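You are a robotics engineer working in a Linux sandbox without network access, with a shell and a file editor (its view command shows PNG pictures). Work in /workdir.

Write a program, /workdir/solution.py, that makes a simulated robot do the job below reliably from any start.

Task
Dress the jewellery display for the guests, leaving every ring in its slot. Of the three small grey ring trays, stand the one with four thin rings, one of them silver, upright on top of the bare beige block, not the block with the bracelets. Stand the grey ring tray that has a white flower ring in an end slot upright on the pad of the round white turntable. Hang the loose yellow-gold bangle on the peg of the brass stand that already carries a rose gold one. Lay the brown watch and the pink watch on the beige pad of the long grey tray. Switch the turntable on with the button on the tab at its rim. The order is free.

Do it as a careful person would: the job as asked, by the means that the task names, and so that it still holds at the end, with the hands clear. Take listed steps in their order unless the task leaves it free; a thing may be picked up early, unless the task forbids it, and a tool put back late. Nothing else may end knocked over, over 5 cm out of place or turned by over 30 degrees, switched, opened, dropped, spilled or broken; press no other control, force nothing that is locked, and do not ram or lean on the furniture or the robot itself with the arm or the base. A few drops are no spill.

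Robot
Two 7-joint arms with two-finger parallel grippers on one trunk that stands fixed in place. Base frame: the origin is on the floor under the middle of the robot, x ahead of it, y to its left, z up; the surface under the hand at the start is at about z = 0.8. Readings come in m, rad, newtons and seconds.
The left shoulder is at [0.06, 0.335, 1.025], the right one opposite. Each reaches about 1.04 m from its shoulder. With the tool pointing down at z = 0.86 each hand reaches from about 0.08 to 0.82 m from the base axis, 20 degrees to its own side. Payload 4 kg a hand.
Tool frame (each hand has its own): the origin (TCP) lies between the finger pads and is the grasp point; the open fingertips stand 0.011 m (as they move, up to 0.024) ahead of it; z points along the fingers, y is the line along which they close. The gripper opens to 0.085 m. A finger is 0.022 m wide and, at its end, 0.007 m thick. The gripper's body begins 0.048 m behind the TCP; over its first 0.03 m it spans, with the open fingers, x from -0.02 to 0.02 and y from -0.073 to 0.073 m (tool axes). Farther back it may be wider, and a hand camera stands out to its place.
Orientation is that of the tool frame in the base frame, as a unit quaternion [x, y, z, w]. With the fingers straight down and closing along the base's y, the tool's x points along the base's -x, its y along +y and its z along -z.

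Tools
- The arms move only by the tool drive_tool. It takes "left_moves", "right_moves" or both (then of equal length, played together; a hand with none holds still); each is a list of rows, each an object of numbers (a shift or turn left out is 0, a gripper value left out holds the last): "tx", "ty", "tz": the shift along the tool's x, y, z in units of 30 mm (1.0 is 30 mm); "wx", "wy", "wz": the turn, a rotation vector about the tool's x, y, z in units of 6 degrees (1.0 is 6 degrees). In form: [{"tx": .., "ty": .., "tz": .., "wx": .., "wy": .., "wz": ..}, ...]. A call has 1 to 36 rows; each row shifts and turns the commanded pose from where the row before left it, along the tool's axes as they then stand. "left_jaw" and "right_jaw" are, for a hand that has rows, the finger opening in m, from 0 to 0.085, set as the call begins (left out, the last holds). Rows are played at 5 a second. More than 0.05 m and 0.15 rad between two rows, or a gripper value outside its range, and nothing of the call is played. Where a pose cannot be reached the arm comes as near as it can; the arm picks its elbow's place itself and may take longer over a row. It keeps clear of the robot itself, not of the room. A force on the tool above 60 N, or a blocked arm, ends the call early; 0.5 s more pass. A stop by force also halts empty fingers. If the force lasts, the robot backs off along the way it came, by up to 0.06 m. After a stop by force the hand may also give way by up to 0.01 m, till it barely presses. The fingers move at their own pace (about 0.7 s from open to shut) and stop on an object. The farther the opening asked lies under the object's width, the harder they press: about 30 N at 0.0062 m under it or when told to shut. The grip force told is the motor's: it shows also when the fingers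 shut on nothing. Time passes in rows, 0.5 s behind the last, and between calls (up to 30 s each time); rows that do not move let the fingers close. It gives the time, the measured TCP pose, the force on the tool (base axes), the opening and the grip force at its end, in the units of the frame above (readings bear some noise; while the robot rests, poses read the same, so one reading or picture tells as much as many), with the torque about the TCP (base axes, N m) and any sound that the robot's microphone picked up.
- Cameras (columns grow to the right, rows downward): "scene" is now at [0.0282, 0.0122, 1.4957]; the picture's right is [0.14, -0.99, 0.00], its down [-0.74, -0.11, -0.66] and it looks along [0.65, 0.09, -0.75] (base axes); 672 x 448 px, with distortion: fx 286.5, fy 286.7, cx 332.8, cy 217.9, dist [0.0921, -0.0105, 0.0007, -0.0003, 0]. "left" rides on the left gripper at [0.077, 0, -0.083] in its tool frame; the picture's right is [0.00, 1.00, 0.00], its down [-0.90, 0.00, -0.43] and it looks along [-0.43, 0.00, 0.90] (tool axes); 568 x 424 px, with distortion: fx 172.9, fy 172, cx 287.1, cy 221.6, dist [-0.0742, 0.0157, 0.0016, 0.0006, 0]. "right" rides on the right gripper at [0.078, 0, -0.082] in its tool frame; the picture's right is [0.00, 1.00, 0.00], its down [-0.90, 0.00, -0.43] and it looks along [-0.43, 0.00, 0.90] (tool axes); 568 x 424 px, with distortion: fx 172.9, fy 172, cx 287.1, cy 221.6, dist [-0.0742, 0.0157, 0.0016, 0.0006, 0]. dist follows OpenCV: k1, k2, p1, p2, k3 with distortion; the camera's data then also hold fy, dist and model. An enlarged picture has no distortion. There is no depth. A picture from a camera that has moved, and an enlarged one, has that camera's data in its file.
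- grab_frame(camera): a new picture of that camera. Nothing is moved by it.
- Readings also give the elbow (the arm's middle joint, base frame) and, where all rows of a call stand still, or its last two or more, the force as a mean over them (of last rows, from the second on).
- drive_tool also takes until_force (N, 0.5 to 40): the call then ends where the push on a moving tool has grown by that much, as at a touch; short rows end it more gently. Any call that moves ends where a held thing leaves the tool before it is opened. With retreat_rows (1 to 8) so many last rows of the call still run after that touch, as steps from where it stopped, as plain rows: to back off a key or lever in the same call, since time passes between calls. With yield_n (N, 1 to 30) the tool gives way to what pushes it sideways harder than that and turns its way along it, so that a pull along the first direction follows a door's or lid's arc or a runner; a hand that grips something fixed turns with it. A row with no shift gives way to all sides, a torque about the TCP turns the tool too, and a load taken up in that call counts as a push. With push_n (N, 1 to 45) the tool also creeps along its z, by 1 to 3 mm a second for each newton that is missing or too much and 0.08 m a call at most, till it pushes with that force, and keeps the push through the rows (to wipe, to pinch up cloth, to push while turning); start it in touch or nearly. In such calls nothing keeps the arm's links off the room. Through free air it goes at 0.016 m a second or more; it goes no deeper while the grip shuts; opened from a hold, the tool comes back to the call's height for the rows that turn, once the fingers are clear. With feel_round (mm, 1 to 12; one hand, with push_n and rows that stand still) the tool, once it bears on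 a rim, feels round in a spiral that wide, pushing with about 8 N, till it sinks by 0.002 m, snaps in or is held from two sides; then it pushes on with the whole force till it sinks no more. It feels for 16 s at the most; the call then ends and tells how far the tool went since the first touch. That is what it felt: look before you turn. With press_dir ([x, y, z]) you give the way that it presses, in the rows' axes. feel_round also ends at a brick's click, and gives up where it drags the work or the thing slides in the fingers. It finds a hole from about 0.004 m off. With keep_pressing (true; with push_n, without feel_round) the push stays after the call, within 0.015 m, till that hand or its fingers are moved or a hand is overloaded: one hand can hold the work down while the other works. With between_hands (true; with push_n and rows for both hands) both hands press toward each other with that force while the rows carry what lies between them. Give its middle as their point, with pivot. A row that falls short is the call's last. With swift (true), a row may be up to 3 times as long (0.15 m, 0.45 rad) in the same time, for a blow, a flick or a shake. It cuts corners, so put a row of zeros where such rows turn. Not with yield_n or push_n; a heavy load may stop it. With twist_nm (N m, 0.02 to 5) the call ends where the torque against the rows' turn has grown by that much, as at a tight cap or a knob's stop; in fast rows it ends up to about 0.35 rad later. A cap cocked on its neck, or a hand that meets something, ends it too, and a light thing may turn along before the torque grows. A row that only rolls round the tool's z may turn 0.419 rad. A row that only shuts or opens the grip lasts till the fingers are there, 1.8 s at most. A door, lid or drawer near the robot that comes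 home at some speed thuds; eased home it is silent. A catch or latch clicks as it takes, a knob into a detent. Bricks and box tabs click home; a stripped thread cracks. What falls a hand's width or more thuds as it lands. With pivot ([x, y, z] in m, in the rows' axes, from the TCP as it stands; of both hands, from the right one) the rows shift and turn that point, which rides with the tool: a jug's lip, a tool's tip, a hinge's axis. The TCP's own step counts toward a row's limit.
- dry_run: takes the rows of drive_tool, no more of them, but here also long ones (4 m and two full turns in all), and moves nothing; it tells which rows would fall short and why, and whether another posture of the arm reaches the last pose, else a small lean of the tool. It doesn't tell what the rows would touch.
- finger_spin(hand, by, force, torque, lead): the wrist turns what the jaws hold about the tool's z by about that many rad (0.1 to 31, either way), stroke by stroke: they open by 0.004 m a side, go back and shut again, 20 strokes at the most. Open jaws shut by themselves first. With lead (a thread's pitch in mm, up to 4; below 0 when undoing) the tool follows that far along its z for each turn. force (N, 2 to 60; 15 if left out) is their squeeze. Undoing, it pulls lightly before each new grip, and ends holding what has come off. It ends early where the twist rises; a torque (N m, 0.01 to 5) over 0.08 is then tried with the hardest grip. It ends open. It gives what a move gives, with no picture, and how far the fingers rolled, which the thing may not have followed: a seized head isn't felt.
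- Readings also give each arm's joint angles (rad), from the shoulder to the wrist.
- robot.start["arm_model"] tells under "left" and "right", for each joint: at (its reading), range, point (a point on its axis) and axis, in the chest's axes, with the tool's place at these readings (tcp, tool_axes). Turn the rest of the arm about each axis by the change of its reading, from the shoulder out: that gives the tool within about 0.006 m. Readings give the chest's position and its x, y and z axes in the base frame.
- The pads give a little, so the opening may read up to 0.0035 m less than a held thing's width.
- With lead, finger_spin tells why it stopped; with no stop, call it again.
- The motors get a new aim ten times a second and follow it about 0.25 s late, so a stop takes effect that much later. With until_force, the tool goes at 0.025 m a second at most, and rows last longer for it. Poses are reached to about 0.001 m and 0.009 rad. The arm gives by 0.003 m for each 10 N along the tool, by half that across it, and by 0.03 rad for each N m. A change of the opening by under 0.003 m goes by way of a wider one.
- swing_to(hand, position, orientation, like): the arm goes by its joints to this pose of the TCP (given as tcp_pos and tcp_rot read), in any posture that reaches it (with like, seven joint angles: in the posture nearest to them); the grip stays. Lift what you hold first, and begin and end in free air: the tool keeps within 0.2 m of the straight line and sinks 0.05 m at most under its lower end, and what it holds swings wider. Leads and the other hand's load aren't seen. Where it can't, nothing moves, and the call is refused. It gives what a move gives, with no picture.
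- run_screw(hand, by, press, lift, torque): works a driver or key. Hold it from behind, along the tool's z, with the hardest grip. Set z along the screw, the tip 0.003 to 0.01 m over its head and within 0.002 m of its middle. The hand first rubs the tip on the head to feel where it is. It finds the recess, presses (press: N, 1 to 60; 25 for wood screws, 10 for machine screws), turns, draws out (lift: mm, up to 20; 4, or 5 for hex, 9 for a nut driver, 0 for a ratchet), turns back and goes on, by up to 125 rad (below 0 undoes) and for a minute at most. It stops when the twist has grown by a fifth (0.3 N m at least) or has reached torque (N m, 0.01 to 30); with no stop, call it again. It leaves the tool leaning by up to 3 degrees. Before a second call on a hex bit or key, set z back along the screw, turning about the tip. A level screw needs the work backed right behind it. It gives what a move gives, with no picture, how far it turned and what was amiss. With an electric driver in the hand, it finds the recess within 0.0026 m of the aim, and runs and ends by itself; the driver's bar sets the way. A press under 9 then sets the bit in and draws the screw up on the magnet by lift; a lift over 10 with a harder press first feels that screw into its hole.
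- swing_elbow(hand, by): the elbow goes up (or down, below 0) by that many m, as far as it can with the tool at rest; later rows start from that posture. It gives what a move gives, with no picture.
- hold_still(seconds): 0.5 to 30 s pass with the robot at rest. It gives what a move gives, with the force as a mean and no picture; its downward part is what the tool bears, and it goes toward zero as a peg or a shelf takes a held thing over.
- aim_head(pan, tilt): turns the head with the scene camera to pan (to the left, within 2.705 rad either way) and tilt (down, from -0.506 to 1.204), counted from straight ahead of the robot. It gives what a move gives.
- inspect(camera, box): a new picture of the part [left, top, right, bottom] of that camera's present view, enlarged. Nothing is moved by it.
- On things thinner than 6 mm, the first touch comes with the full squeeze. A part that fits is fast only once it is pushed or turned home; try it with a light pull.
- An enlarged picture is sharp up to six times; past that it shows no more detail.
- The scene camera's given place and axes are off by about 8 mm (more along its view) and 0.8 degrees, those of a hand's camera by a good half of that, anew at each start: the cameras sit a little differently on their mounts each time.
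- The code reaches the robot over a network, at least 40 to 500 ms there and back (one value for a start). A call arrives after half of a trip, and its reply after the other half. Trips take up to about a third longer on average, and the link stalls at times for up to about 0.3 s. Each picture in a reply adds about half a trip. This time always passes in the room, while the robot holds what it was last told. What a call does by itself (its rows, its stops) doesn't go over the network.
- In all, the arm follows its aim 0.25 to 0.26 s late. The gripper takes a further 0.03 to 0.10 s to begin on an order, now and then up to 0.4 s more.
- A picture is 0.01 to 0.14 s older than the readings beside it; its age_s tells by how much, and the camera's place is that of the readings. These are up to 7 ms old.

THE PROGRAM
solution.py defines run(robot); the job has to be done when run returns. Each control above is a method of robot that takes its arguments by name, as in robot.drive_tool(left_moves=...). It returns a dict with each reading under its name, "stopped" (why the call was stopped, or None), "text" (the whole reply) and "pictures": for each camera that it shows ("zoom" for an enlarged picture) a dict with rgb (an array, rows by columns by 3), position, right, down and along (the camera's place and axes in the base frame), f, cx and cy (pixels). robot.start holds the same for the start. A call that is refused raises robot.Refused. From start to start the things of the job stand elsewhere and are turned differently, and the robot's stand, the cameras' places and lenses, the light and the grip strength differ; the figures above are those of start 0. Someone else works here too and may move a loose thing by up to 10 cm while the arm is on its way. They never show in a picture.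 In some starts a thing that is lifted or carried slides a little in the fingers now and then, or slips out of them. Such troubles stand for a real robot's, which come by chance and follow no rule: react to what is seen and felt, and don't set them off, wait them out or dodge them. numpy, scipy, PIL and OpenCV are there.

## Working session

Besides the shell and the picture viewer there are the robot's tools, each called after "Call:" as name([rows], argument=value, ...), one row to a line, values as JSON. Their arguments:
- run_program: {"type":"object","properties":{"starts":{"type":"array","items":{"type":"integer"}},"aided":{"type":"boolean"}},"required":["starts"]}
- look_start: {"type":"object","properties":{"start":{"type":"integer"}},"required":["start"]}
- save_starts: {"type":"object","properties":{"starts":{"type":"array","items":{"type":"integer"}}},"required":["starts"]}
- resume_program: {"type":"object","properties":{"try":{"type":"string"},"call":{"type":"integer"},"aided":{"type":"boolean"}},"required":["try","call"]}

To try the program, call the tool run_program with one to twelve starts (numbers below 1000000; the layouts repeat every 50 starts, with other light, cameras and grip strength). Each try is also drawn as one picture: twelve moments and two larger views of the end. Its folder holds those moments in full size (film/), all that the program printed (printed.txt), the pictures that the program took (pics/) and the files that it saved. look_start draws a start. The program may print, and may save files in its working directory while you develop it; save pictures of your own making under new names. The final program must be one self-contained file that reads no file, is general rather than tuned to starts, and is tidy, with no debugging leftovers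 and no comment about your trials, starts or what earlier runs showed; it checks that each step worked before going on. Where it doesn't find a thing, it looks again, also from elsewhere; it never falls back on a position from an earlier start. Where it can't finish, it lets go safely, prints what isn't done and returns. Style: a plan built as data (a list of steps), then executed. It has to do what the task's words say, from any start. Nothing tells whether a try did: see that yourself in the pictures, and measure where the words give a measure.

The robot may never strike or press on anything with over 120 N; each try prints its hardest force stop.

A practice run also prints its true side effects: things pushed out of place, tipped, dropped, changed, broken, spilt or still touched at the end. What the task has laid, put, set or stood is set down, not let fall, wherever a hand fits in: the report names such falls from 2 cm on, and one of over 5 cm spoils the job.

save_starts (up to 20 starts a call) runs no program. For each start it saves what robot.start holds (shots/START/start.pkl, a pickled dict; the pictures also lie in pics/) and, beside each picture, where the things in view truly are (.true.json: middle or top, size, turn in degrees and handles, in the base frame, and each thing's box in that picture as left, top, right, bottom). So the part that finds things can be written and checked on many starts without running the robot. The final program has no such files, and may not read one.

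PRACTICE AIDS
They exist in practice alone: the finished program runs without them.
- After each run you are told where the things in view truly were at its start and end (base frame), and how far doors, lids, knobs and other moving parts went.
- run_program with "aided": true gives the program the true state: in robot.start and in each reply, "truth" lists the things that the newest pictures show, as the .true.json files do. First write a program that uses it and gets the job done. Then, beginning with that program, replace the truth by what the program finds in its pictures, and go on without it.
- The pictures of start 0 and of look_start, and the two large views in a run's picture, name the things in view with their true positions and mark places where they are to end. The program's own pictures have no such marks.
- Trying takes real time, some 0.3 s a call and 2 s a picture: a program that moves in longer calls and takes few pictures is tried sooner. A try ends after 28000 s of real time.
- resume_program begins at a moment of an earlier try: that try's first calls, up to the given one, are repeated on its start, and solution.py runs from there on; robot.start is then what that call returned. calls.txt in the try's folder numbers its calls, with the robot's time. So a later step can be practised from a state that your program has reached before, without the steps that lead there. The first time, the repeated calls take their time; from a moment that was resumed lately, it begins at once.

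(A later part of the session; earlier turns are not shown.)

```bash
cd /workdir; cat src/e_plan.py
```

```text
# ---------------------------------------------------------------- grips and ways to put down

Grip = namedtuple("Grip", "cost tool width opening")
Way = namedtuple("Way", "cost poses")
Load = namedtuple("Load", "thing grip origin")


def pinch(width, height, bite, yaw, lean, tilt=0.0, along=0.0):
    """The tool's pose in a thing's frame for a grip across it, with the lowest fingertip corner at this height.

    The tool leans about its closing line (camera up if positive) and tilts that line. The grip
    point is where the fingertips' edge has risen by the bite, or else the middle of that edge.
    """
    tool = turned("z", yaw) @ turned("x", tilt) @ DOWN @ turned("y", lean)
    tip = fingertip(width)
    offset = max(0.0, 0.011 - bite / (abs(math.sin(math.radians(lean))) + 1e-9))
    point = carried(tool, np.array([[-math.copysign(offset, lean), 0, tip]]))[0]
    corners = np.array([[x, y, tip] for x in (-0.011, 0.011) for y in (-width / 2 - 0.012, width / 2 + 0.012)])
    return shifted(along - point[0], -point[1], height - carried(tool, corners)[:, 2].min()) @ tool


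def tray_grips():
    for flip, lean, tilt, along, room in itertools.product(
            (0, 180), range(-30, 41, 10), (0, 5, -5, 10, -10), (0, 0.013, -0.013, 0.026, -0.026), (0.016, 0.008)):
        cost = abs(lean - 2) + 15 * abs(tilt) + 1200 * abs(along) + 2500 * (0.016 - room)
        yield Grip(cost, pinch(0.045, 0.004, 0.008, flip, lean, tilt, along), 0.045, 0.045 + room)


def watch_grips():
    for flip, skew, lean, room in itertools.product((0, 180), range(-24, 25, 12), range(-30, 41, 10), (0.016, 0.008)):
        cost = abs(lean - 2) + abs(skew) + 2500 * (0.016 - room)
        yield Grip(cost, pinch(0.04, 0.0017, 0.002, flip + skew, lean), 0.04, 0.04 + room)


def bangle_grips():
    for quarter, skew, lean in itertools.product(range(4), (0, 12, -12), (50, 40, 30, 20, 0)):
        width, cost = 2 * BANGLE_RADII[1 - quarter % 2], abs(lean - 42) + 2 * abs(skew) + 15 * (quarter % 2)
        yield Grip(cost, pinch(width, 0.0008, 0.0015, 90 * quarter + skew, lean), width, width + 0.012)


def button_touches():
    """The shut fingers on the turntable's button, best with their thin side toward its rim."""
    for yaw, lean in itertools.product(range(0, 360, 30), range(-30, 41, 10)):
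        tool = pinch(0.0, BUTTON[2] + 0.001, 0.0004, yaw, lean, along=BUTTON[0] + 0.003)
        yield Grip(abs(lean) + 20 * abs(math.cos(math.radians(yaw))), tool, 0.0, 0.0)


@functools.lru_cache(None)
def grips_for(kind):
    return list({"ring tray": tray_grips, "watch": watch_grips, "gold bangle": bangle_grips,
                 "turntable": button_touches}[kind]())


def from_above(cost, pose, sag):
    """Straight down; the last stretch is as long as the thing can have sagged in the fingers."""
    return Way(cost, np.array([shifted(z=sag + 0.009) @ pose, shifted(z=sag) @ pose, pose]))


def ways_to_stand(target, place):
    """Upright in the middle of the target's top."""
    return [from_above(0, place @ shifted(z=TOP[target] + 0.0005) @ turned("z", yaw), 0.016) for yaw in range(0, 360, 45)]


def ways_to_lay(target, place):
    """Lengthwise in one of two lanes of the pad, the far one first; rolled a little if the reach needs it."""
    far = math.copysign(1, place[0, 1])
    lanes = ((0.029, 0), (0.022, 20), (-0.031, 400), (-0.036, 420))
    return [from_above(cost + 7 * abs(roll),
                       place @ shifted(0, far * lane, TOP[target] + 0.001 + 0.031 * math.sin(math.radians(abs(roll))))
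                       @ turned("x", roll) @ turned("z", flip), 0.009)
            for (lane, cost), roll, flip in itertools.product(lanes, range(-24, 25, 4), (0, 180))]


@functools.lru_cache(None)
def ways_onto_peg():
    """In the stand's frame: before the peg's tip, along the peg, upright, and down until the bangle nearly hangs.

    It is best threaded while it still slants, since a bangle that falls on its edge rolls away.
    """
    ways = []
    slants = [(-42, last) for last in range(-40, 31, 10)] + [(both, both) for both in range(-30, 41, 10)]
    for side, swing, slant, roll in itertools.product((0, 180), (0, 15, -15), slants, np.arange(0, 360, 22.5)):
        first, last = (turned("z", side + swing) @ turned("y", 90 + angle) @ turned("z", roll) @ shifted(z=-BANGLE_HEIGHT / 2)
                       for angle in slant)
        threaded, hung = carried(np.array([first, last]), skin_of("gold bangle"))
        crest = hung[(np.abs(hung[:, 1]) < PEG_RADIUS + 0.001) & (hung[:, 2] > 0)]
        x = max(0.025 - crest[:, 0].mean() / 2, ROSE_BANGLE + 0.011 - threaded[:, 0].min())
        sag = crest[:, 2].min() - PEG_RADIUS - 0.002
        for short in (0, 0.005, 0.01) if x + crest[:, 0].mean() < PEG_TIP - 0.024 else ():
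            stops = ((PEG_TIP + 0.02 - threaded[:, 0].min(), 0, first), (x, 0, first), (x, 0, last), (x, sag - short, last))
            ways.append(Way(1.5 * abs(slant[1]) + 4 * min(slant[0] + 42, 40) + 1.5 * abs(swing) + 6000 * short,
                            np.array([shifted(along, 0, PEG_HEIGHT - down) @ ring for along, down, ring in stops])))
    return ways


def ways_to_hang(target, place):
    return [Way(way.cost, place @ way.poses) for way in ways_onto_peg()]


WAYS = {"stand": ways_to_stand, "lay": ways_to_lay, "hang": ways_to_hang}


def backed_off(tools):
    """Where the tool waits before a grip and goes after letting go."""
    return shifted(z=0.015) @ tools @ shifted(z=-0.035)


def skin_with(gap, load, thinning=1):
    """Points on the hand and its load, in the tool frame."""
    skin = hand_skin(round(gap, 3))[::thinning]
    return np.concatenate([carried(inverse(load.grip.tool), skin_of(load.thing)), skin]) if load else skin


# ------------------------------------------------------------------------ routes and choices

class Relief:
    """How high the things stand over each spot of the table, with a margin round them, for a skin that passes."""

    CELL, CORNER, SHAPE = 0.005, (-0.1, -1.0), (280, 400)

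    def __init__(self, points, margin, skin):
        heights = np.zeros(self.SHAPE, np.float32)
        np.maximum.at(heights, self.cells(points), points[:, 2] + 0.017)
        self.heights = cv2.dilate(heights, disc(round(margin / self.CELL)).astype(np.uint8))
        self.skin = skin.astype(np.float32)

    def cells(self, points):
        return tuple(((points[..., axis] - self.CORNER[axis]) / self.CELL).astype(np.int32).clip(0, self.SHAPE[axis] - 1)
                     for axis in (0, 1))

    def rise(self, tools):
        """How far each pose has to rise for the skin to clear the things, and how high the skin's lowest point is."""
        points = carried(tools.astype(np.float32), self.skin)
        return (self.heights[self.cells(points)] - points[..., 2]).max(-1), points[..., 2].min(-1)


class Lattice:
    """Poses between two ends, by x, y and yaw of the load (or the hand), which is level but near the ends."""

    SPACING, SLOPE = np.array([0.02, 0.02, math.pi / 12]), 2.0

    def __init__(self, arm, ends, gap, load, points):
        self.arm, self.ends, self.frame = arm, ends, load.grip.tool if load else DOWN
        self.wide, self.close = Relief(points, 0.025, skin_with(gap, load, 7)), Relief(points, 0.015, skin_with(gap, load))
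        poses = ends @ inverse(self.frame)
        rotations = Rotation.from_matrix(poses[:, :3, :3])
        yaws = 2 * np.arctan2(*rotations.as_quat()[:, 2:].T)
        self.tilts = (Rotation.from_rotvec(np.outer(-yaws, [0, 0, 1])) * rotations).as_rotvec()
        self.end_states = np.column_stack([poses[:, :2, 3], yaws])
        self.end_lows = self.close.rise(ends)[1]
        low, high = poses[:, :2, 3].min(0) - 0.2, poses[:, :2, 3].max(0) + 0.2
        low[0] = np.clip(0.3, low[0], low[0] + 0.2)
        spans = [np.arange(math.floor((a - goal) / 0.02), math.ceil((b - goal) / 0.02) + 1)
                 for a, b, goal in zip(low, high, self.end_states[1])]
        grid = np.stack(np.meshgrid(*spans, np.arange(24), indexing="ij"), -1)
        self.states = self.end_states[1] + grid.reshape(-1, 3) * self.SPACING
        self.numbers = np.arange(len(self.states)).reshape(grid.shape[:3])

    def from_ends(self, states):
        offsets = states[:, None] - self.end_states
        offsets[..., 2] = wrapped(offsets[..., 2], 2 * math.pi)
        return 0.02 * np.linalg.norm(offsets / self.SPACING, axis=-1)

    def tools(self, states, relief, floor, blend):
        """The lowest clear tool poses for these states, and how far things lift them above the floor."""
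        far = self.from_ends(states)
        tilts = (1 - far / np.clip(self.from_ends(self.end_states).max(), 1e-6, blend)).clip(0) @ self.tilts
        tools = posed(states * (1, 1, 0), Rotation.from_rotvec(states * (0, 0, 1)) * Rotation.from_rotvec(tilts)) @ self.frame
        rise, lowest = relief.rise(tools)
        least = np.minimum(TABLE + floor, (self.end_lows + self.SLOPE * far).min(1)).clip(self.end_lows.min()) - lowest
        tools[:, 2, 3] += np.maximum(rise, least)
        return tools, (rise - least).clip(0)

    def cheapest(self, floor, blend):
        """The states of the shortest chain between the ends that is in reach and seldom has to rise, or None."""
        tools, lifts = self.tools(self.states, self.wide, floor, blend)
        first, last = self.from_ends(self.states).argmin(0)
        roll, usable = self.arm.posture(tools)[2], self.arm.reaches(tools)
        usable[[first, last]] = True
        costs = 1 + lifts / 0.012 + self.arm.awkwardness(tools) / 100 + 20 * (0.33 - self.states[:, 0]).clip(0)
        padded = np.pad(np.pad(self.numbers, ((1, 1), (1, 1), (0, 0)), "edge"), ((0, 0), (0, 0), (1, 1)), "wrap")
        links = []
        for move in list(itertools.product((-1, 0, 1), repeat=3))[:13]:
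            a, b = self.numbers.ravel(), np.roll(padded, move, (0, 1, 2))[1:-1, 1:-1, 1:-1].ravel()
            good = usable[a] & usable[b] & (np.abs(roll[a] - roll[b]) < 1)
            links.append((np.linalg.norm(move) * (costs[a] + costs[b])[good], a[good], b[good]))
        weights, a, b = map(np.concatenate, zip(*links))
        totals, onward = dijkstra(sparse.csr_matrix((weights, (a, b)), (len(costs),) * 2), False, last, True)
        if np.isinf(totals[first]):
            return None
        chain = [first]
        while chain[-1] != last:
            chain.append(onward[chain[-1]])
        return np.array([self.end_states[0], *self.states[chain[1:-1]], self.end_states[1]])

    def path(self, floor, blend):
        """Fine tool poses from end to end: straight up, over the things by ramps, and straight down. Or None."""
        states = self.cheapest(floor, blend)
        if states is None:
            return None
        tools = self.tools(states, self.close, floor, blend)[0]
        tools[[0, -1], :3, :3], tools[[0, -1], :2, 3] = self.ends[:, :3, :3], self.ends[:, :2, 3]
        tools = through(tools, 0.005, 0.03)
        heights = tools[:, 2, 3] + self.close.rise(tools)[0].clip(0)
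        heights[[0, -1]] = np.maximum(heights[[0, -1]], self.ends[:, 2, 3])
        run = np.cumsum([0, *np.linalg.norm(np.diff(tools[:, :2, 3], axis=0), axis=1) + 0.0005])
        tools[:, 2, 3] = (heights - self.SLOPE * np.abs(run[:, None] - run)).max(1)
        return through(np.array([self.ends[0], *tools, self.ends[1]]), 0.006)


class Planner:
    """Finds grips, ways and routes that are in reach and clear of the things where they were last seen."""

    def __init__(self, places):
        self.places = places
        self.clutter = np.empty((0, 3))
        self.attempt = 0

    def hand_fits(self, tools, gap, without=(), slack=0.0, room=0.004):
        """Whether the hand has room in these poses; by the slack it may be nearer to what lies under it."""
        skin = hand_skin(round(gap, 3))
        points = carried(tools, skin)
        return (points[..., 2].min() > TABLE - 0.0005 and points[..., skin[:, 2] < -0.045, 2].min() > TABLE + 0.03
                and clearance(points + (0, 0, slack), self.places, without) > room)

    def grip_fits(self, thing, grip, room=0.004):
        tool = self.places[thing] @ grip.tool
        without = [thing] if grip.width else []
        return self.hand_fits(through([backed_off(tool), tool]), grip.opening, without, 0.004, room)

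    def way_fits(self, step, arm, grip, way):
        tools, slack = way.poses @ grip.tool, 0.0 if step.action == "hang" else 0.004
        if not self.hand_fits(tools[-1], grip.width + 0.007, [step.thing], slack):
            return False
        coming, leaving = through(tools), through([tools[-1], backed_off(tools[-1])])
        return (arm.can_follow(coming) and self.hand_fits(coming, grip.width, [step.thing], slack)
                and arm.can_follow(leaving) and self.hand_fits(leaving, grip.width + 0.007, [step.thing], slack))

    def route(self, arm, start, goal, gap, load=None):
        """Tool poses from start to goal, or None. A load stays low and goes round things; an empty hand goes over them."""
        skin, without, ends = skin_with(gap, load), [load.thing] if load else [], np.array([start, goal])

        def room(tools):
            return clearance(carried(tools, skin), self.places, without)

        if room(goal) < 0.003:
            return None
        direct = line(start, goal, 0.015, 0.1)
        if len(direct) < 8 and arm.can_follow(direct) and room(direct) > min(0.008, room(ends) - 0.001):
            return direct
        points = [carried(place, skin_of(name)) for name, place in self.places.items() if name not in without]
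        lattice = Lattice(arm, ends, gap, load, np.concatenate([self.clutter, *points]))
        floors = [0.03 if "tray" in load.thing else 0.016] if load else [0.175, 0.1, 0.05]
        for floor, blend in itertools.product(floors, (0.08, 0.2, 1.0) if load else (1.0, 0.15)):
            path = lattice.path(floor, blend)
            if path is not None and arm.can_follow(path) and room(path) > min(0.002, room(start) - 0.001):
                return paced(path, 0.025 if load else 0.04)
        return None

    def whims(self, count):
        """Costs that grow with each attempt at a step, so that what failed is not chosen again and again."""
        return np.random.default_rng(self.attempt).uniform(0, 12 * self.attempt, count)

    def grip_costs(self, arm, thing, grips):
        tools = self.places[thing] @ np.array([grip.tool for grip in grips])
        usable = arm.reaches(tools) & arm.reaches(backed_off(tools))
        return np.where(usable, arm.awkwardness(tools) + [grip.cost for grip in grips] + self.whims(len(grips)), np.inf)

    def choose_touch(self, thing, arms):
        """The easiest arm and touch for the thing's button."""
        touches = grips_for(thing)
        costs = np.array([self.grip_costs(arm, thing, touches) for arm in arms])
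        for a, t in cheapest_first(costs):
            if self.grip_fits(thing, touches[t]):
                return arms[a], touches[t]
        raise Trouble(f"the button of the {thing} is out of reach")

    def choose(self, step, arms):
        """The easiest arm, grip and way for the step; an arm with a load keeps its grip."""
        load = arms[0].load
        grips = [load.grip] if load else grips_for(kind_of(step.thing))
        ways = WAYS[step.action](step.target, self.places[step.target])
        held = np.array([grip.tool for grip in grips])
        picks = arms[0].tool[None] if load else self.places[step.thing] @ held
        puts = np.array([way.poses[[0, -1]] for way in ways]) @ held[:, None, None]
        costs = np.array([np.where(arm.reaches(puts).all(-1), arm.awkwardness(puts).mean(-1), np.inf)
                          + 8 * np.abs(arm.posture(picks)[2][:, None] - arm.posture(puts[:, :, 0])[2])
                          + (0 if load else self.grip_costs(arm, step.thing, grips)[:, None]) for arm in arms])
        costs += self.whims(len(ways)) + [way.cost for way in ways]

        @functools.lru_cache(None)
        def grip_fits(g):
            return bool(load) or self.grip_fits(step.thing, grips[g])

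        @functools.lru_cache(None)
        def has_room(w):
            return clearance(carried(ways[w].poses, skin_of(step.thing)), self.places, [step.thing, step.target]) > 0.005

        roomy = ((a, g, w) for a, g, w in cheapest_first(costs) if grip_fits(g) and has_room(w))
        fitting = ((a, g, w) for a, g, w in itertools.islice(roomy, 15000) if self.way_fits(step, arms[a], grips[g], ways[w]))
        for a, g, w in itertools.islice(fitting, 20):
            start = picks[g] if load else shifted(z=0.012) @ picks[g]
            if self.route(arms[a], start, puts[g, w, 0], grips[g].width, Load(step.thing, grips[g], None)) is not None:
                return arms[a], grips[g], ways[w]
        raise Trouble(f"there is no way in reach to {step.action} the {step.thing}")


def cheapest_first(costs):
    """The indices of an array's finite costs, in rising order."""
    return zip(*np.unravel_index(np.argsort(costs, axis=None)[:np.isfinite(costs).sum()], costs.shape))
```

```bash
cd /workdir; cat src/k_job.py
```

```text
# ----------------------------------------------------------------------------------- the job

def hand_screens(tool, gap, load=None):
    screens = [(tool, gripper_solids(gap))]
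    if load and load.thing != "gold bangle":
        screens.append((tool @ inverse(load.grip.tool), SOLIDS[kind_of(load.thing)]))
    return screens


class Job:
    """Carries out the steps of the plan, looking before and after each."""

    SWEEP = ((0.47, 0.26, 40, 0), (0.45, 0.3, 120, 25), (0.47, 0.36, 200, 25), (0.4, 0.38, 270, 0))

    def __init__(self, robot):
        self.robot = robot
        self.readings = dict(robot.start)
        self.arms = [Arm(robot, self.readings, hand) for hand in SIDE]
        self.cameras = Cameras(robot, self.arms)
        self.places = {}
        self.planner = Planner(self.places)
        self.eyes = Eyes(self.cameras, self.places)
        self.dropped = set()

    # ---- moving about

    def route(self, arm, goal):
        path = self.planner.route(arm, arm.tool, goal, arm.gap, arm.load)
        return path if path is not None and arm.rehearse(path) else None

    def travel(self, arm, goals):
        """Goes to the first of the goals that has a clear route, with the other hand out of the way."""
        for other in self.arms:
            if other is not arm:
                self.park(other)
        for goal in goals[:6]:
            if apart(arm.tool, goal) < 0.001 and np.allclose(arm.tool, goal, atol=0.01):
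                return
            path = self.route(arm, goal)
            if path is not None:
                arrived = arm.follow(path) and apart(arm.tool, goal) < 0.01
                self.check_hold(arm)
                if not arrived:
                    raise Trouble(f"the {arm.hand} arm was stopped on its way")
                return
        raise Trouble(f"the {arm.hand} arm has no clear route")

    def park(self, arm):
        """Takes the hand to its side, out of the head camera's view of the table."""
        path = self.route(arm, arm.rest) if apart(arm.tool, arm.rest) > 0.02 else None
        if path is not None:
            arm.follow(path)
        arm.unwind()
        arm.set_gap(OPEN)

    def clear_hands(self, step=None):
        for arm in self.arms:
            if arm.load:
                self.put_back(arm)
            self.park(arm)

    # ---- looking

    def hand_view(self, arm):
        return self.cameras.take(arm.hand), hand_screens(arm.tool, arm.gap, arm.load)

    def share_seen(self, arm, tool, name):
        """How much of a thing the hand's camera would see from this pose."""
        points = carried(self.places[name], skin_of(name))
        screens = hand_screens(tool, arm.gap if arm.load else OPEN, arm.load)
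        return self.cameras.in_sight(arm.hand, tool, points, screens).mean()

    def vantages(self, arm, near, name):
        """Tool poses about this one, first those that are close to it and show most of the thing."""
        level = turned("z", math.degrees(tilt_and_yaw(near)[1]))[:3, :3]
        offsets = itertools.product((0, 0.04, 0.08, -0.04), (0, 0.05, -0.05), (0.0,) if arm.load else (0.0, 0.025, 0.05, 0.09))
        tools = [shifted(*level @ offset) @ near for offset in offsets]
        tools = [tool for tool in tools if arm.reaches(tool) and self.planner.hand_fits(tool, arm.gap if arm.load else OPEN)]
        aim, weight = (near, 8) if arm.load else (shifted(z=0.03) @ near, 2)
        return sorted(tools, key=lambda tool: weight * apart(tool, aim) - self.share_seen(arm, tool, name))

    def view_from(self, arm, tools):
        self.travel(arm, tools)
        if not arm.load:
            arm.set_gap(OPEN)
        return self.hand_view(arm)

    def overlooks(self, name, distance):
        """The arm that is best placed to look down on a thing, and tool poses for it, the easiest first."""
        middle = carried(self.places[name], skin_of(name)).mean(0)
        tools = np.array([shifted(*middle) @ turned("z", yaw) @ DOWN @ turned("y", lean) @ shifted(z=-distance)
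                          for yaw, lean in itertools.product(range(0, 360, 45), (30, 15, 0, -15, -30))])
        costs = np.array([np.where(arm.reaches(tools), arm.awkwardness(tools), np.inf) for arm in self.arms])
        costs += self.planner.whims(len(tools))
        a = costs.min(1).argmin()
        return self.arms[a], [tools[t] for t, in cheapest_first(costs[a]) if self.planner.hand_fits(tools[t], OPEN)]

    def sweep(self):
        """Views of the table from both hands, high above it."""
        for arm in self.arms:
            for x, y, yaw, lean in self.SWEEP:
                arm.follow(line(arm.tool, shifted(x, y * arm.side, 1.07) @ turned("z", yaw * arm.side) @ DOWN @ turned("y", lean)))
                yield arm.hand, *self.hand_view(arm)
            self.park(arm)

    def views_for(self, name):
        """Views in which to seek a thing, each with its screens and reach: near its last place, then everywhere."""
        self.clear_hands()
        if name in self.places:
            corners = np.array(list(itertools.product((-0.17, 0.17), (-0.17, 0.17), [0])))
            yield self.cameras.zoom("scene", self.places[name][:3, 3] + corners), [], 0.13
            for turn, distance in enumerate((0.12, 0.16)):
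                arm, tools = self.overlooks(name, distance)
                with contextlib.suppress(Trouble):
                    yield *self.view_from(arm, tools[3 * turn:]), 0.2
            self.clear_hands()
        yield self.cameras.panorama(), [], np.inf
        for _, view, screens in self.sweep():
            yield view, screens, np.inf

    def look_for(self, name):
        if not any(self.eyes.seek(name, *view) for view in self.views_for(name)):
            raise Trouble(f"the {name} is nowhere to be seen")

    def stays(self, name, view, screens):
        """Whether the view shows the thing about where it was last seen; if it shows it elsewhere, that is noted."""
        before = self.places[name]
        return self.eyes.seek(name, view, screens) and displacement(name, before, self.places[name]) < 0.012

    def look_closely(self, arm, name, near):
        """Looks at a thing from about this tool pose, until it is seen twice running at one place."""
        for turn in range(4):
            if self.stays(name, *self.view_from(arm, self.vantages(arm, near, name)[turn:])):
                return
        raise Trouble(f"the {name} is not where it was last seen")

    # ---- carrying

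    def check_hold(self, arm):
        if arm.load and arm.gap < arm.load.grip.width - 0.005:
            thing = arm.load.thing
            height = (arm.tool @ inverse(arm.load.grip.tool))[2, 3]
            self.let_go(arm)
            if height - self.places[thing][2, 3] > 0.04:
                self.dropped.add(thing)
            raise Trouble(f"the {thing} has slipped out of the fingers")

    def let_go(self, arm):
        if arm.load:
            thing, pose = arm.load.thing, arm.tool @ inverse(arm.load.grip.tool)
            at_peg = thing == "gold bangle" and pose[2, 3] > TABLE + 0.11
            self.places[thing] = pose if at_peg else self.eyes.resting(thing, pose, pose[:3, 3] + (0, 0, 10))
            self.dropped.discard(thing)
            arm.load = None
        arm.set_gap(arm.gap + 0.008)
        arm.move(backed_off(arm.tool), 0.006)

    def reach_for(self, step):
        """Brings open fingers round the step's thing. Gives the arm and its grip, or None if the thing has moved."""
        thing = step.thing
        arm, grip, _ = self.planner.choose(step, self.arms)
        chosen_at = self.places[thing]
        self.look_closely(arm, thing, backed_off(chosen_at @ grip.tool))
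        if displacement(thing, chosen_at, self.places[thing]) > 0.015:
            return None
        arm.set_gap(grip.opening)
        self.travel(arm, [backed_off(self.places[thing] @ grip.tool)])
        if not (self.stays(thing, *self.hand_view(arm)) and self.planner.grip_fits(thing, grip, 0.0015)):
            return None
        aimed_at = self.places[thing]
        tool = aimed_at @ grip.tool
        if not (arm.move(backed_off(tool)) and arm.feel_to(shifted(z=0.004) @ tool) and arm.settle(tool)):
            arm.move(backed_off(tool), 0.006)
            raise Trouble(f"the fingers touched something at the {thing}")
        if self.eyes.seek(thing, *self.hand_view(arm)) and apart(aimed_at, self.places[thing]) > 0.009:
            arm.move(backed_off(tool), 0.006)
            return None
        self.places[thing] = aimed_at
        return arm, grip

    def pick_up(self, step):
        ready = next(filter(None, (self.reach_for(step) for _ in range(4))), None)
        if not ready:
            raise Trouble(f"the {step.thing} does not keep its place")
        arm, grip = ready
        arm.squeeze(grip.width)
        if not -0.004 < arm.gap - grip.width < 0.006:
            self.let_go(arm)
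            raise Trouble(f"the fingers did not close on the {step.thing}")
        arm.load = Load(step.thing, grip, self.places.pop(step.thing))
        arm.move(shifted(z=0.012) @ arm.tool, 0.004)
        self.check_hold(arm)
        return arm

    def put_down(self, step, arm):
        """Feels along a way to the target. A touch in its last stretch is the arrival; an earlier one is not."""
        for _ in range(3):
            _, grip, way = self.planner.choose(step, [arm])
            self.look_closely(arm, step.target, way.poses[0] @ grip.tool)
            *tools, last = self.planner.choose(step, [arm])[2].poses @ grip.tool
            self.travel(arm, tools[:1])
            passed = list(itertools.takewhile(arm.feel_to, tools))
            self.check_hold(arm)
            if len(passed) == len(tools):
                arm.settle(last)
                self.check_hold(arm)
                self.let_go(arm)
                return
            for tool in reversed(passed):
                arm.feel_to(tool)
            self.check_hold(arm)
        raise Trouble(f"the {step.thing} touches something before it gets to the {step.target}")

    def put_back(self, arm):
        """Sets the load down where it was picked up, or else right where it is."""
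        with contextlib.suppress(Trouble):
            self.travel(arm, [shifted(z=0.015) @ arm.load.origin @ arm.load.grip.tool])
        if arm.load:
            lowest = carried(arm.tool, skin_with(arm.gap, arm.load))[:, 2].min()
            arm.feel_to(shifted(z=TABLE + 0.0005 - lowest) @ arm.tool, 0.002)
            self.let_go(arm)

    # ---- the steps

    def survey(self, step):
        views = list(self.sweep())
        self.readings.update(self.robot.aim_head(pan=0.0, tilt=0.92))
        self.cameras.take("scene")
        panorama = self.cameras.panorama()
        self.eyes.take_stock([(panorama, [])])
        if len(self.places) < 6:
            raise Trouble("too few of the things are to be seen")
        self.eyes.calibrate([*views, ("scene", panorama, [])])
        self.eyes.take_stock([(panorama, []), *(view[1:] for view in views)])
        self.planner.clutter = self.eyes.clutter(panorama)

    def tell_apart(self, step):
        for name in GREY_TRAYS:
            self.look_for(name)
        self.clear_hands()
        rings = {}
        for name in GREY_TRAYS:
            view = self.cameras.zoom("scene", carried(self.places[name], skin_of(name)))
            rings[name] = [self.eyes.rings(name, view, [])]
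        for name in GREY_TRAYS:
            arm, tools = self.overlooks(name, 0.08)
            if tools and self.stays(name, *self.view_from(arm, tools)):
                view = self.cameras.zoom(arm.hand, carried(self.places[name], 1.3 * skin_of(name)))
                rings[name].append(self.eyes.rings(name, view, hand_screens(arm.tool, arm.gap)))
        self.eyes.name_trays({name: np.mean(looks, 0) for name, looks in rings.items()})

    def transfer(self, step):
        self.look_for(step.target)
        self.look_for(step.thing)
        if is_placed(step, self.places) and (step.action == "hang" or step.thing not in self.dropped):
            return
        arm = self.pick_up(step)
        self.put_down(step, arm)
        view = self.view_from(arm, self.vantages(arm, arm.tool, step.thing))
        if not (self.eyes.seek(step.thing, *view) and is_placed(step, self.places)):
            raise Trouble(f"the {step.thing} is not seen on the {step.target}")

    def is_spinning(self, arm):
        before = self.cameras.take(arm.hand)
        self.readings.update(self.robot.hold_still(seconds=2.0))
        return self.eyes.spin(before, self.cameras.take(arm.hand)) > 4.5

    def switch_on(self, step):
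        self.look_for(step.thing)
        arm, touch = self.planner.choose_touch(step.thing, self.arms)
        self.look_closely(arm, step.thing, backed_off(self.places[step.thing] @ touch.tool))
        if self.is_spinning(arm):
            return
        vantage, tool = arm.tool, self.places[step.thing] @ touch.tool
        arm.set_gap(0.0)
        self.travel(arm, [backed_off(tool)])
        if arm.feel_to(shifted(z=0.004) @ tool):
            arm.feel_to(shifted(z=-0.009) @ tool, 0.0007, 5.0 + self.planner.attempt)
        arm.move(shifted(z=0.008) @ arm.tool, 0.004)
        arm.move(backed_off(tool), 0.008)
        self.view_from(arm, [vantage])
        if not self.is_spinning(arm):
            raise Trouble(f"the {step.thing} does not turn")

    def complete(self, step):
        """Tries a step until it has worked, each time with both hands clear. False if it never did."""
        action = {"survey": self.survey, "tell apart": self.tell_apart, "switch on": self.switch_on,
                  "clear": self.clear_hands, **dict.fromkeys(WAYS, self.transfer)}[step.action]
        for attempt in range(ATTEMPTS):
            self.planner.attempt = attempt
            try:
                self.clear_hands()
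                action(step)
                return True
            except (Trouble, self.robot.Refused) as trouble:
                print(f"Trouble with '{step.action} the {step.thing}': {trouble}.")
        return False


def run(robot):
    job = Job(robot)
    done = dict.fromkeys(PLAN, False)
    for step in PLAN:
        if step.action == "clear" or step in PREPARATIONS or all(map(done.get, PREPARATIONS)):
            done[step] = job.complete(step)
    for step, finished in done.items():
        if not finished:
            print(f"Not done: {step.action} the {step.thing}.")
```

```bash
cd /workdir; cat src/f_view.py src/g_edges.py
```

```text
# ---------------------------------------------------------------------------------- pictures

def picked(image, pixels):
    """An image's values at pixels given as a list or a grid."""
    grid = np.atleast_3d(pixels.T).T if pixels.ndim < 3 else pixels
    values = cv2.remap(image, grid.astype(np.float32), None, cv2.INTER_LINEAR, borderMode=cv2.BORDER_REPLICATE)
    return values.reshape(*pixels.shape[:-1], -1)


def slopes_of(image, seen):
    """The slopes along the columns and the rows, and the slope below which there is only grain."""
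    right, down = (cv2.Scharr(image, -1, *order, scale=1 / 32) for order in ((1, 0), (0, 1)))
    steepness = np.sqrt((right[::3, ::3] ** 2 + down[::3, ::3] ** 2).sum(-1))
    return right, down, 0.004 + 1.5 * float(np.median(steepness[seen[::3, ::3]]))


class View:
    """A picture and its camera; the mount corrects the camera's pose as it was told."""

    def __init__(self, picture, mount):
        self.rgb = picture["rgb"]
        self.size = np.array(self.rgb.shape[1::-1])
        self.focal = np.array([picture["f"], picture.get("fy", picture["f"])])
        self.centre = np.array([picture["cx"], picture["cy"]])
        self.distortion = picture.get("dist", np.zeros(5))
        axes = np.array([picture["right"], picture["down"], picture["along"]]).T
        self.told = posed(picture["position"], Rotation.from_matrix(axes))
        self.mount = mount

    @property
    def pose(self):
        return self.told @ self.mount

    def pixels(self, points, pose=None):
        """Where points appear; far outside the picture if they lie behind or beside the camera."""
        local = carried(inverse(self.pose if pose is None else pose), points)
        depth = np.maximum(local[..., 2], 1e-3)
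        x, y = np.clip(local[..., 0] / depth, -3, 3), np.clip(local[..., 1] / depth, -3, 3)
        k1, k2, p1, p2, k3 = self.distortion
        square = np.minimum(x * x + y * y, 5.0)
        radial = 1 + square * (k1 + square * (k2 + square * k3))
        bent = np.stack([x * radial + 2 * p1 * x * y + p2 * (square + 2 * x * x),
                         y * radial + 2 * p2 * x * y + p1 * (square + 2 * y * y)], -1)
        return np.where(local[..., 2:] > 1e-3, bent * self.focal + self.centre, -1e4)

    def covers(self, pixels, border=2):
        return ((pixels >= border) & (pixels <= self.size - 1 - border)).all(-1)

    def tones(self):
        """Brightness, red against green and blue against green, as logarithms: light only shifts them."""
        mix = np.array([[0.3, 0.5, 0.2], [2, -2, 0], [0, -2, 2]], np.float32)
        return cv2.GaussianBlur(np.log(self.rgb + np.float32(16)) @ mix.T, (0, 0), 0.8)

    def slopes(self):
        return slopes_of(self.tones, self.rgb.any(-1))

    def sample(self, points):
        return picked(self.tones, self.pixels(points))


def stitched(pictures):
    """One picture from enlarged pictures that a camera took from one pose."""
    focal = float(np.median([picture["f"] for picture in pictures]))
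    corners = np.concatenate([(np.array([(0, 0), picture["rgb"].shape[1::-1]]) - (picture["cx"], picture["cy"]))
                              * focal / picture["f"] for picture in pictures])
    centre, size = -corners.min(0), np.ptp(corners, axis=0).astype(int).tolist()
    total, weight = 0, 1e-6
    for picture in pictures:
        scale = focal / picture["f"]
        warp = np.column_stack([scale * np.eye(2), centre - scale * np.array([picture["cx"], picture["cy"]])])
        inside = ndimage.distance_transform_cdt(np.pad(np.ones(picture["rgb"].shape[:2]), 1))[1:-1, 1:-1] - 1
        share = cv2.warpAffine(np.minimum(inside, 20).astype(np.float32), warp, size)[..., None]
        total = total + share * cv2.warpAffine(picture["rgb"], warp, size, flags=cv2.INTER_CUBIC, borderMode=cv2.BORDER_REPLICATE)
        weight = weight + share
    return dict(pictures[0], rgb=np.rint(total / weight).astype(np.uint8), f=focal, cx=centre[0], cy=centre[1])


def unhidden(eye, points, screens, margin=0.0015):
    """Which points no screen hides from the eye; a screen is a pose and the solids in its frame."""
    free = np.ones(len(points), bool)
    for pose, solids in screens:
        local_eye, local = carried(inverse(pose), eye[None])[0], carried(inverse(pose), points)
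        for solid in solids:
            free &= ~solid.hides(local_eye, local, margin)
    return free


class Cameras:
    """Takes pictures, and knows what a hand's camera would see from a pose."""

    def __init__(self, robot, arms):
        self.robot, self.arms = robot, {arm.hand: arm for arm in arms}
        self.mounts = {name: np.eye(4) for name in robot.start["pictures"]}
        self.wide = {name: View(picture, np.eye(4)) for name, picture in robot.start["pictures"].items()}
        self.on_tool = {arm.hand: inverse(arm.tool) @ self.wide[arm.hand].told for arm in arms}

    def pose(self, camera, tool=None):
        if camera == "scene":
            return self.wide[camera].told @ self.mounts[camera]
        return (self.arms[camera].tool if tool is None else tool) @ self.on_tool[camera] @ self.mounts[camera]

    def take(self, camera):
        self.wide[camera] = View(self.robot.grab_frame(camera=camera)["pictures"][camera], self.mounts[camera])
        return self.wide[camera]

    def enlarged(self, camera, points):
        """An enlarged picture that holds the points, as far as the camera's view does."""
        wide = self.wide[camera]
        pixels = np.clip(wide.pixels(points, self.pose(camera)), 0, wide.size)
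        half = wide.size / 2 * np.clip((np.ptp(pixels, axis=0) / wide.size).max(), 1 / 6, 0.9)
        middle = np.clip((pixels.min(0) + pixels.max(0)) / 2, half, wide.size - half)
        box = [int(edge) for edge in (*(middle - half), *(middle + half))]
        return self.robot.inspect(camera=camera, box=box)["pictures"]["zoom"]

    def zoom(self, camera, points):
        return View(self.enlarged(camera, points), self.mounts[camera])

    def panorama(self):
        """The head camera's view of the whole table, enlarged piece by piece."""
        tiles = itertools.product(((0.17, 0.6), (0.58, 1.15)), ((0.64, 0.17), (0.23, -0.23), (-0.17, -0.64)))
        pictures = [self.enlarged("scene", np.array(list(itertools.product(x, y, [TABLE])))) for x, y in tiles]
        return View(stitched(pictures), self.mounts["scene"])

    def in_sight(self, camera, tool, points, screens):
        pose = self.pose(camera, tool)
        wide = self.wide[camera]
        return wide.covers(wide.pixels(points, pose), 30) & unhidden(pose[:3, 3], points, screens)


# ------------------------------------------------------------- edge models and their fitting

def edge(corners, facing=(0, 0, 0), radius=0.0, spacing=0.004):
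    """Points along a line of corners. A row holds a point, the line's direction, the way that
    must face the camera (zero: any) and, for a round rod, how far to the side its outline lies."""
    corners = np.array(corners, float)
    rows = []
    for a, b in zip(corners, corners[1:]):
        count = max(1, round(np.linalg.norm(b - a) / spacing))
        rows += [[*(a + (b - a) * (i + 0.5) / count), *unit(b - a), *facing, side]
                 for i in range(count) for side in {radius, -radius}]
    return np.array(rows)


def rectangle(length, width, z, x=0.0, spacing=0.004):
    signs = ((1, 1), (-1, 1), (-1, -1), (1, -1), (1, 1))
    return edge([(x + a * length / 2, b * width / 2, z) for a, b in signs], spacing=spacing)


def loop(radii, z, radius=0.0, side=False):
    """An oval; with side, it is the foot of a wall that hides its far half."""
    corners = oval(np.broadcast_to(radii, 2), z, round(np.mean(radii) * 1500))
    rows = edge([*corners, corners[0]], radius=radius, spacing=1)
    rows[:, 6:8] = side * unit(rows[:, :2])
    return rows


def walls(length, width, top, spacing=0.006):
    """The feet and the upright edges of a box's four walls."""
    corners = np.array([(1, 1), (-1, 1), (-1, -1), (1, -1), (1, 1)]) * (length / 2, width / 2)
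    return np.concatenate([edge([(*a, top), (*a, 0), (*b, 0), (*b, top)], (*unit(a + b), 0), spacing=spacing)
                           for a, b in zip(corners, corners[1:])])


Model = namedtuple("Model", "outline edges period turns")


def model(outline, rest=(), period=180, turns=(0,)):
    """The level outline is searched for at every yaw up to its period; all edges are then fitted,
    beginning from each of the further turns."""
    return Model(np.concatenate(outline), np.concatenate([*outline, *rest]), period, turns)


def box_model(length, width, top, period=180):
    return model([rectangle(length, width, top)], [walls(length, width, top)], period)


SLOTS = np.array([-1.5, -0.5, 0.5, 1.5]) * 0.0213
ALL_ROUND = range(0, 360, 15)
MODELS = {
    "ring tray": model([rectangle(0.098, 0.045, 0.021)] + [rectangle(0.0108, 0.025, 0.021, x) for x in SLOTS],
                       [walls(0.098, 0.045, 0.021)]),
    "watch": model([loop(0.0196, 0.008), loop(0.0168, 0.0104)]
                   + [edge([(end * 0.022, side * 0.0096, 0.006), (end * 0.1, side * 0.0083, 0.003)])
                      for end in (1, -1) for side in (1, -1)]),
    "gold bangle": model([loop((0.031, 0.026), 0.003, 0.0015)]),
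    "bare block": box_model(0.075, 0.075, 0.052, 90),
    "bracelet block": model([rectangle(0.1, 0.097, 0.052)]
                            + [edge([(-0.048, y, 0.053), (0.048, y, 0.053)], radius=0.0016, spacing=0.008) for y in (0.019, -0.019)],
                            [walls(0.1, 0.097, 0.052)]),
    "plinth": box_model(0.13, 0.092, 0.015),
    "long tray": model([rectangle(0.246, 0.116, 0.031, spacing=0.008)]
                       + [edge([(end * 0.122, 0.061, 0.033), (end * 0.14, 0.061, 0.033), (end * 0.14, -0.061, 0.033),
                                (end * 0.122, -0.061, 0.033)], spacing=0.008) for end in (1, -1)],
                       [walls(0.28, 0.122, 0.033, 0.012)]),
    "turntable": model([loop(0.0667, 0.033), loop(0.0622, 0.034)],
                       [loop(0.0665, 0.002, side=True),
                        edge(oval((0.0078, 0.0078), 0, 20) + BUTTON, (1, 0, 1)),
                        edge([(x, y, 0.015) for x, y in ((0.07, 0.015), (0.091, 0.015), (0.091, -0.015), (0.07, -0.015))],
                             (1, 0, 1), spacing=0.002)],
                       1, ALL_ROUND),
    "brass stand": model([loop(0.05, 0.008)],
                         [loop(0.05, 0.0, side=True), edge([(POST, 0, 0.012), (POST, 0, 0.15)], radius=0.005, spacing=0.006),
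                          edge([(POST + 0.006, 0, PEG_HEIGHT), (PEG_TIP, 0, PEG_HEIGHT)], radius=PEG_RADIUS)],
                         1, ALL_ROUND),
}


def in_picture(view, pose, edges, screens):
    """The edge points that the view shows: in the thing's frame, as pixels, and their normals in the picture."""
    eye = carried(inverse(pose), view.pose[None, :3, 3])[0]
    edges = edges[(edges[:, 6:9] * unit(eye - edges[:, :3])).sum(1) >= 0]
    points = edges[:, :3] + unit(np.cross(edges[:, 3:6], edges[:, :3] - eye)) * edges[:, 9:]
    pixels = view.pixels(carried(pose, points))
    ahead = unit(view.pixels(carried(pose, points + 0.0005 * edges[:, 3:6])) - pixels)
    seen = view.covers(pixels, 3) & unhidden(view.pose[:3, 3], carried(pose, points), screens)
    return points[seen], pixels[seen], ahead[seen] @ [[0, 1], [-1, 0]]


def edginess(view, pixels, normals, reach):
    """Along each normal, in half pixels: from 0 to 1, how clearly an edge crosses it there."""
    grid = pixels[:, None] + normals[:, None] * np.arange(-2 * reach, 2 * reach + 1)[:, None] / 2
    right, down, grain = view.slopes
    right, down = picked(right, grid), picked(down, grid)
    x, y = normals.T.astype(np.float32)[..., None, None]
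    across, along = np.linalg.norm(right * x + down * y, axis=-1), np.linalg.norm(right * y - down * x, axis=-1)
    peak = ndimage.maximum_filter1d(across, 7) + 1e-6
    return np.maximum(across - along, 0) / (peak + grain) * (across / peak) ** 2


def twisted(twist):
    return posed(twist[:3], Rotation.from_rotvec(twist[3:]))


def sliding(shift, degrees):
    """The freedoms of a thing that stands on something level."""
    return np.diag([shift, shift, 0, 0, 0, math.radians(degrees)])[[0, 1, 5]]


Fit = namedtuple("Fit", "score count pose")


def fit(views, edges, pose, freedoms, rounds=3):
    """Moves the pose until the edges lie on those of the views, each given with its screens.

    The freedoms are the largest twists to try, in the thing's frame. The score tells by how much
    more the pictures show edges under the model's than beside them.
    """
    notches = np.linspace(-1, 1, round(2200 ** (1 / len(freedoms))) // 2 * 2 + 1, dtype=np.float32)
    trials = np.stack(np.meshgrid(*[notches] * len(freedoms)), -1).reshape(-1, len(freedoms))
    gains = []
    for _ in range(rounds):
        totals, gains = -0.02 * (trials ** 2).sum(1), []
        for view, screens in views:
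            points, pixels, normals = in_picture(view, pose, edges, screens)
            if len(points) < 8:
                continue
            nudged = np.array([pose @ twisted(0.01 * twist) for twist in freedoms])
            rates = (100 * ((view.pixels(carried(nudged, points)) - pixels) * normals).sum(-1)).astype(np.float32)
            reach = int(min(np.abs(rates).sum(0).max(), 90)) + 9
            slack = np.linalg.norm(rates, axis=0).mean() * (notches[1] - notches[0])
            profiles = edginess(view, pixels, normals, reach)
            profiles = ndimage.gaussian_filter1d(ndimage.maximum_filter1d(profiles, 1 + 2 * int(0.7 * slack)), 0.6 + 0.5 * slack)
            columns = np.clip(2 * (trials @ rates + reach) + 0.5, 0, 4 * reach).astype(np.int32)
            values = profiles.ravel()[columns + np.arange(len(points), dtype=np.int32) * profiles.shape[1]]
            totals = totals + values.sum(1)
            gains.append(values - profiles.mean(1))
        if not gains:
            return Fit(0.0, 0, pose)
        best = totals.argmax()
        pose = pose @ twisted(trials[best] @ freedoms)
        freedoms = freedoms * 1.7 * (notches[1] - notches[0])
    gains = np.concatenate([gain[best] for gain in gains])
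    return Fit(float(gains.mean()), len(gains), pose)


def level_grid(low, high, z, step):
    x, y = np.meshgrid(*(np.arange(a, b + step, step) for a, b in zip(low, high)))
    return np.stack([x, y, np.full_like(x, z)], -1)


def search(view, screens, shape, low, high, floor, count=10):
    """The likeliest poses of a thing that stands at this height with its middle between two corners.

    The view is laid flat, and its edges' directions (as doubled angles) are matched with the outline's.
    """
    radius = np.linalg.norm(shape.outline[:, :2], axis=1).max()
    step = max(0.002, radius / 36)
    size = math.ceil(radius / step) + 3
    grid = level_grid(np.subtract(low, size * step), np.add(high, size * step), floor + np.median(shape.outline[:, 2]), step)
    pixels = view.pixels(grid.reshape(-1, 3)).reshape(*grid.shape[:2], 2)
    coarse = grid[::3, ::3]
    free = unhidden(view.pose[:3, 3], coarse.reshape(-1, 3), screens, 0.003).reshape(coarse.shape[:2])
    seen = ndimage.binary_erosion(view.covers(pixels) & free.repeat(3, 0).repeat(3, 1)[:len(grid), :grid.shape[1]])
    if seen.sum() < 100:
        return []
    footprint = np.median(np.linalg.norm(np.diff(pixels, axis=1, append=0), axis=-1)[seen])
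    right, down, grain = slopes_of(picked(cv2.GaussianBlur(view.tones, (0, 0), 0.3 * footprint), pixels), seen)
    field = (((right + 1j * down) ** 2).sum(-1) * seen / ((right ** 2 + down ** 2).sum(-1) + (1.5 * grain) ** 2))
    spectrum = fft.fft2(field.astype(np.complex64), [fft.next_fast_len(length) for length in field.shape])
    best = np.full(np.subtract(seen.shape, 2 * size), -1, np.float32)
    yaws = np.zeros_like(best)
    for yaw in np.linspace(0, shape.period, math.ceil(math.radians(shape.period) * size / 2.5), endpoint=False):
        turn = turned("z", yaw)[:2, :2]
        ways = shape.outline[:, 3:5] @ turn.T
        cells = np.rint((shape.outline[:, :2] @ turn.T + ways @ [[0, 1], [-1, 0]] * shape.outline[:, 9:]) / step).astype(int) + size
        stencil = np.zeros((2 * size + 1, 2 * size + 1), np.complex64)
        np.add.at(stencil, (cells[:, 1], cells[:, 0]), -(ways @ [1, 1j]) ** 2 / len(cells))
        match = fft.ifft2(spectrum * fft.fft2(ndimage.gaussian_filter(stencil, 0.6), spectrum.shape).conj()).real
        match = match[:len(best), :best.shape[1]]
        yaws[match > best] = yaw
        best = np.maximum(best, match)
    rows, columns = np.nonzero((best == ndimage.maximum_filter(best, 9)) & (best > 0.1))
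    matches, extent = [], np.abs(shape.outline[:, :2]).max(0)
    for r, c in sorted(zip(rows, columns), key=lambda cell: -best[cell])[:4 * count]:
        pose = shifted(*grid[r + size, c + size, :2], floor) @ turned("z", yaws[r, c])
        if all((np.abs((inverse(other) @ pose)[:2, 3]) > extent).any() for _, other in matches):
            matches.append((best[r, c], pose))
    return matches[:count]
```

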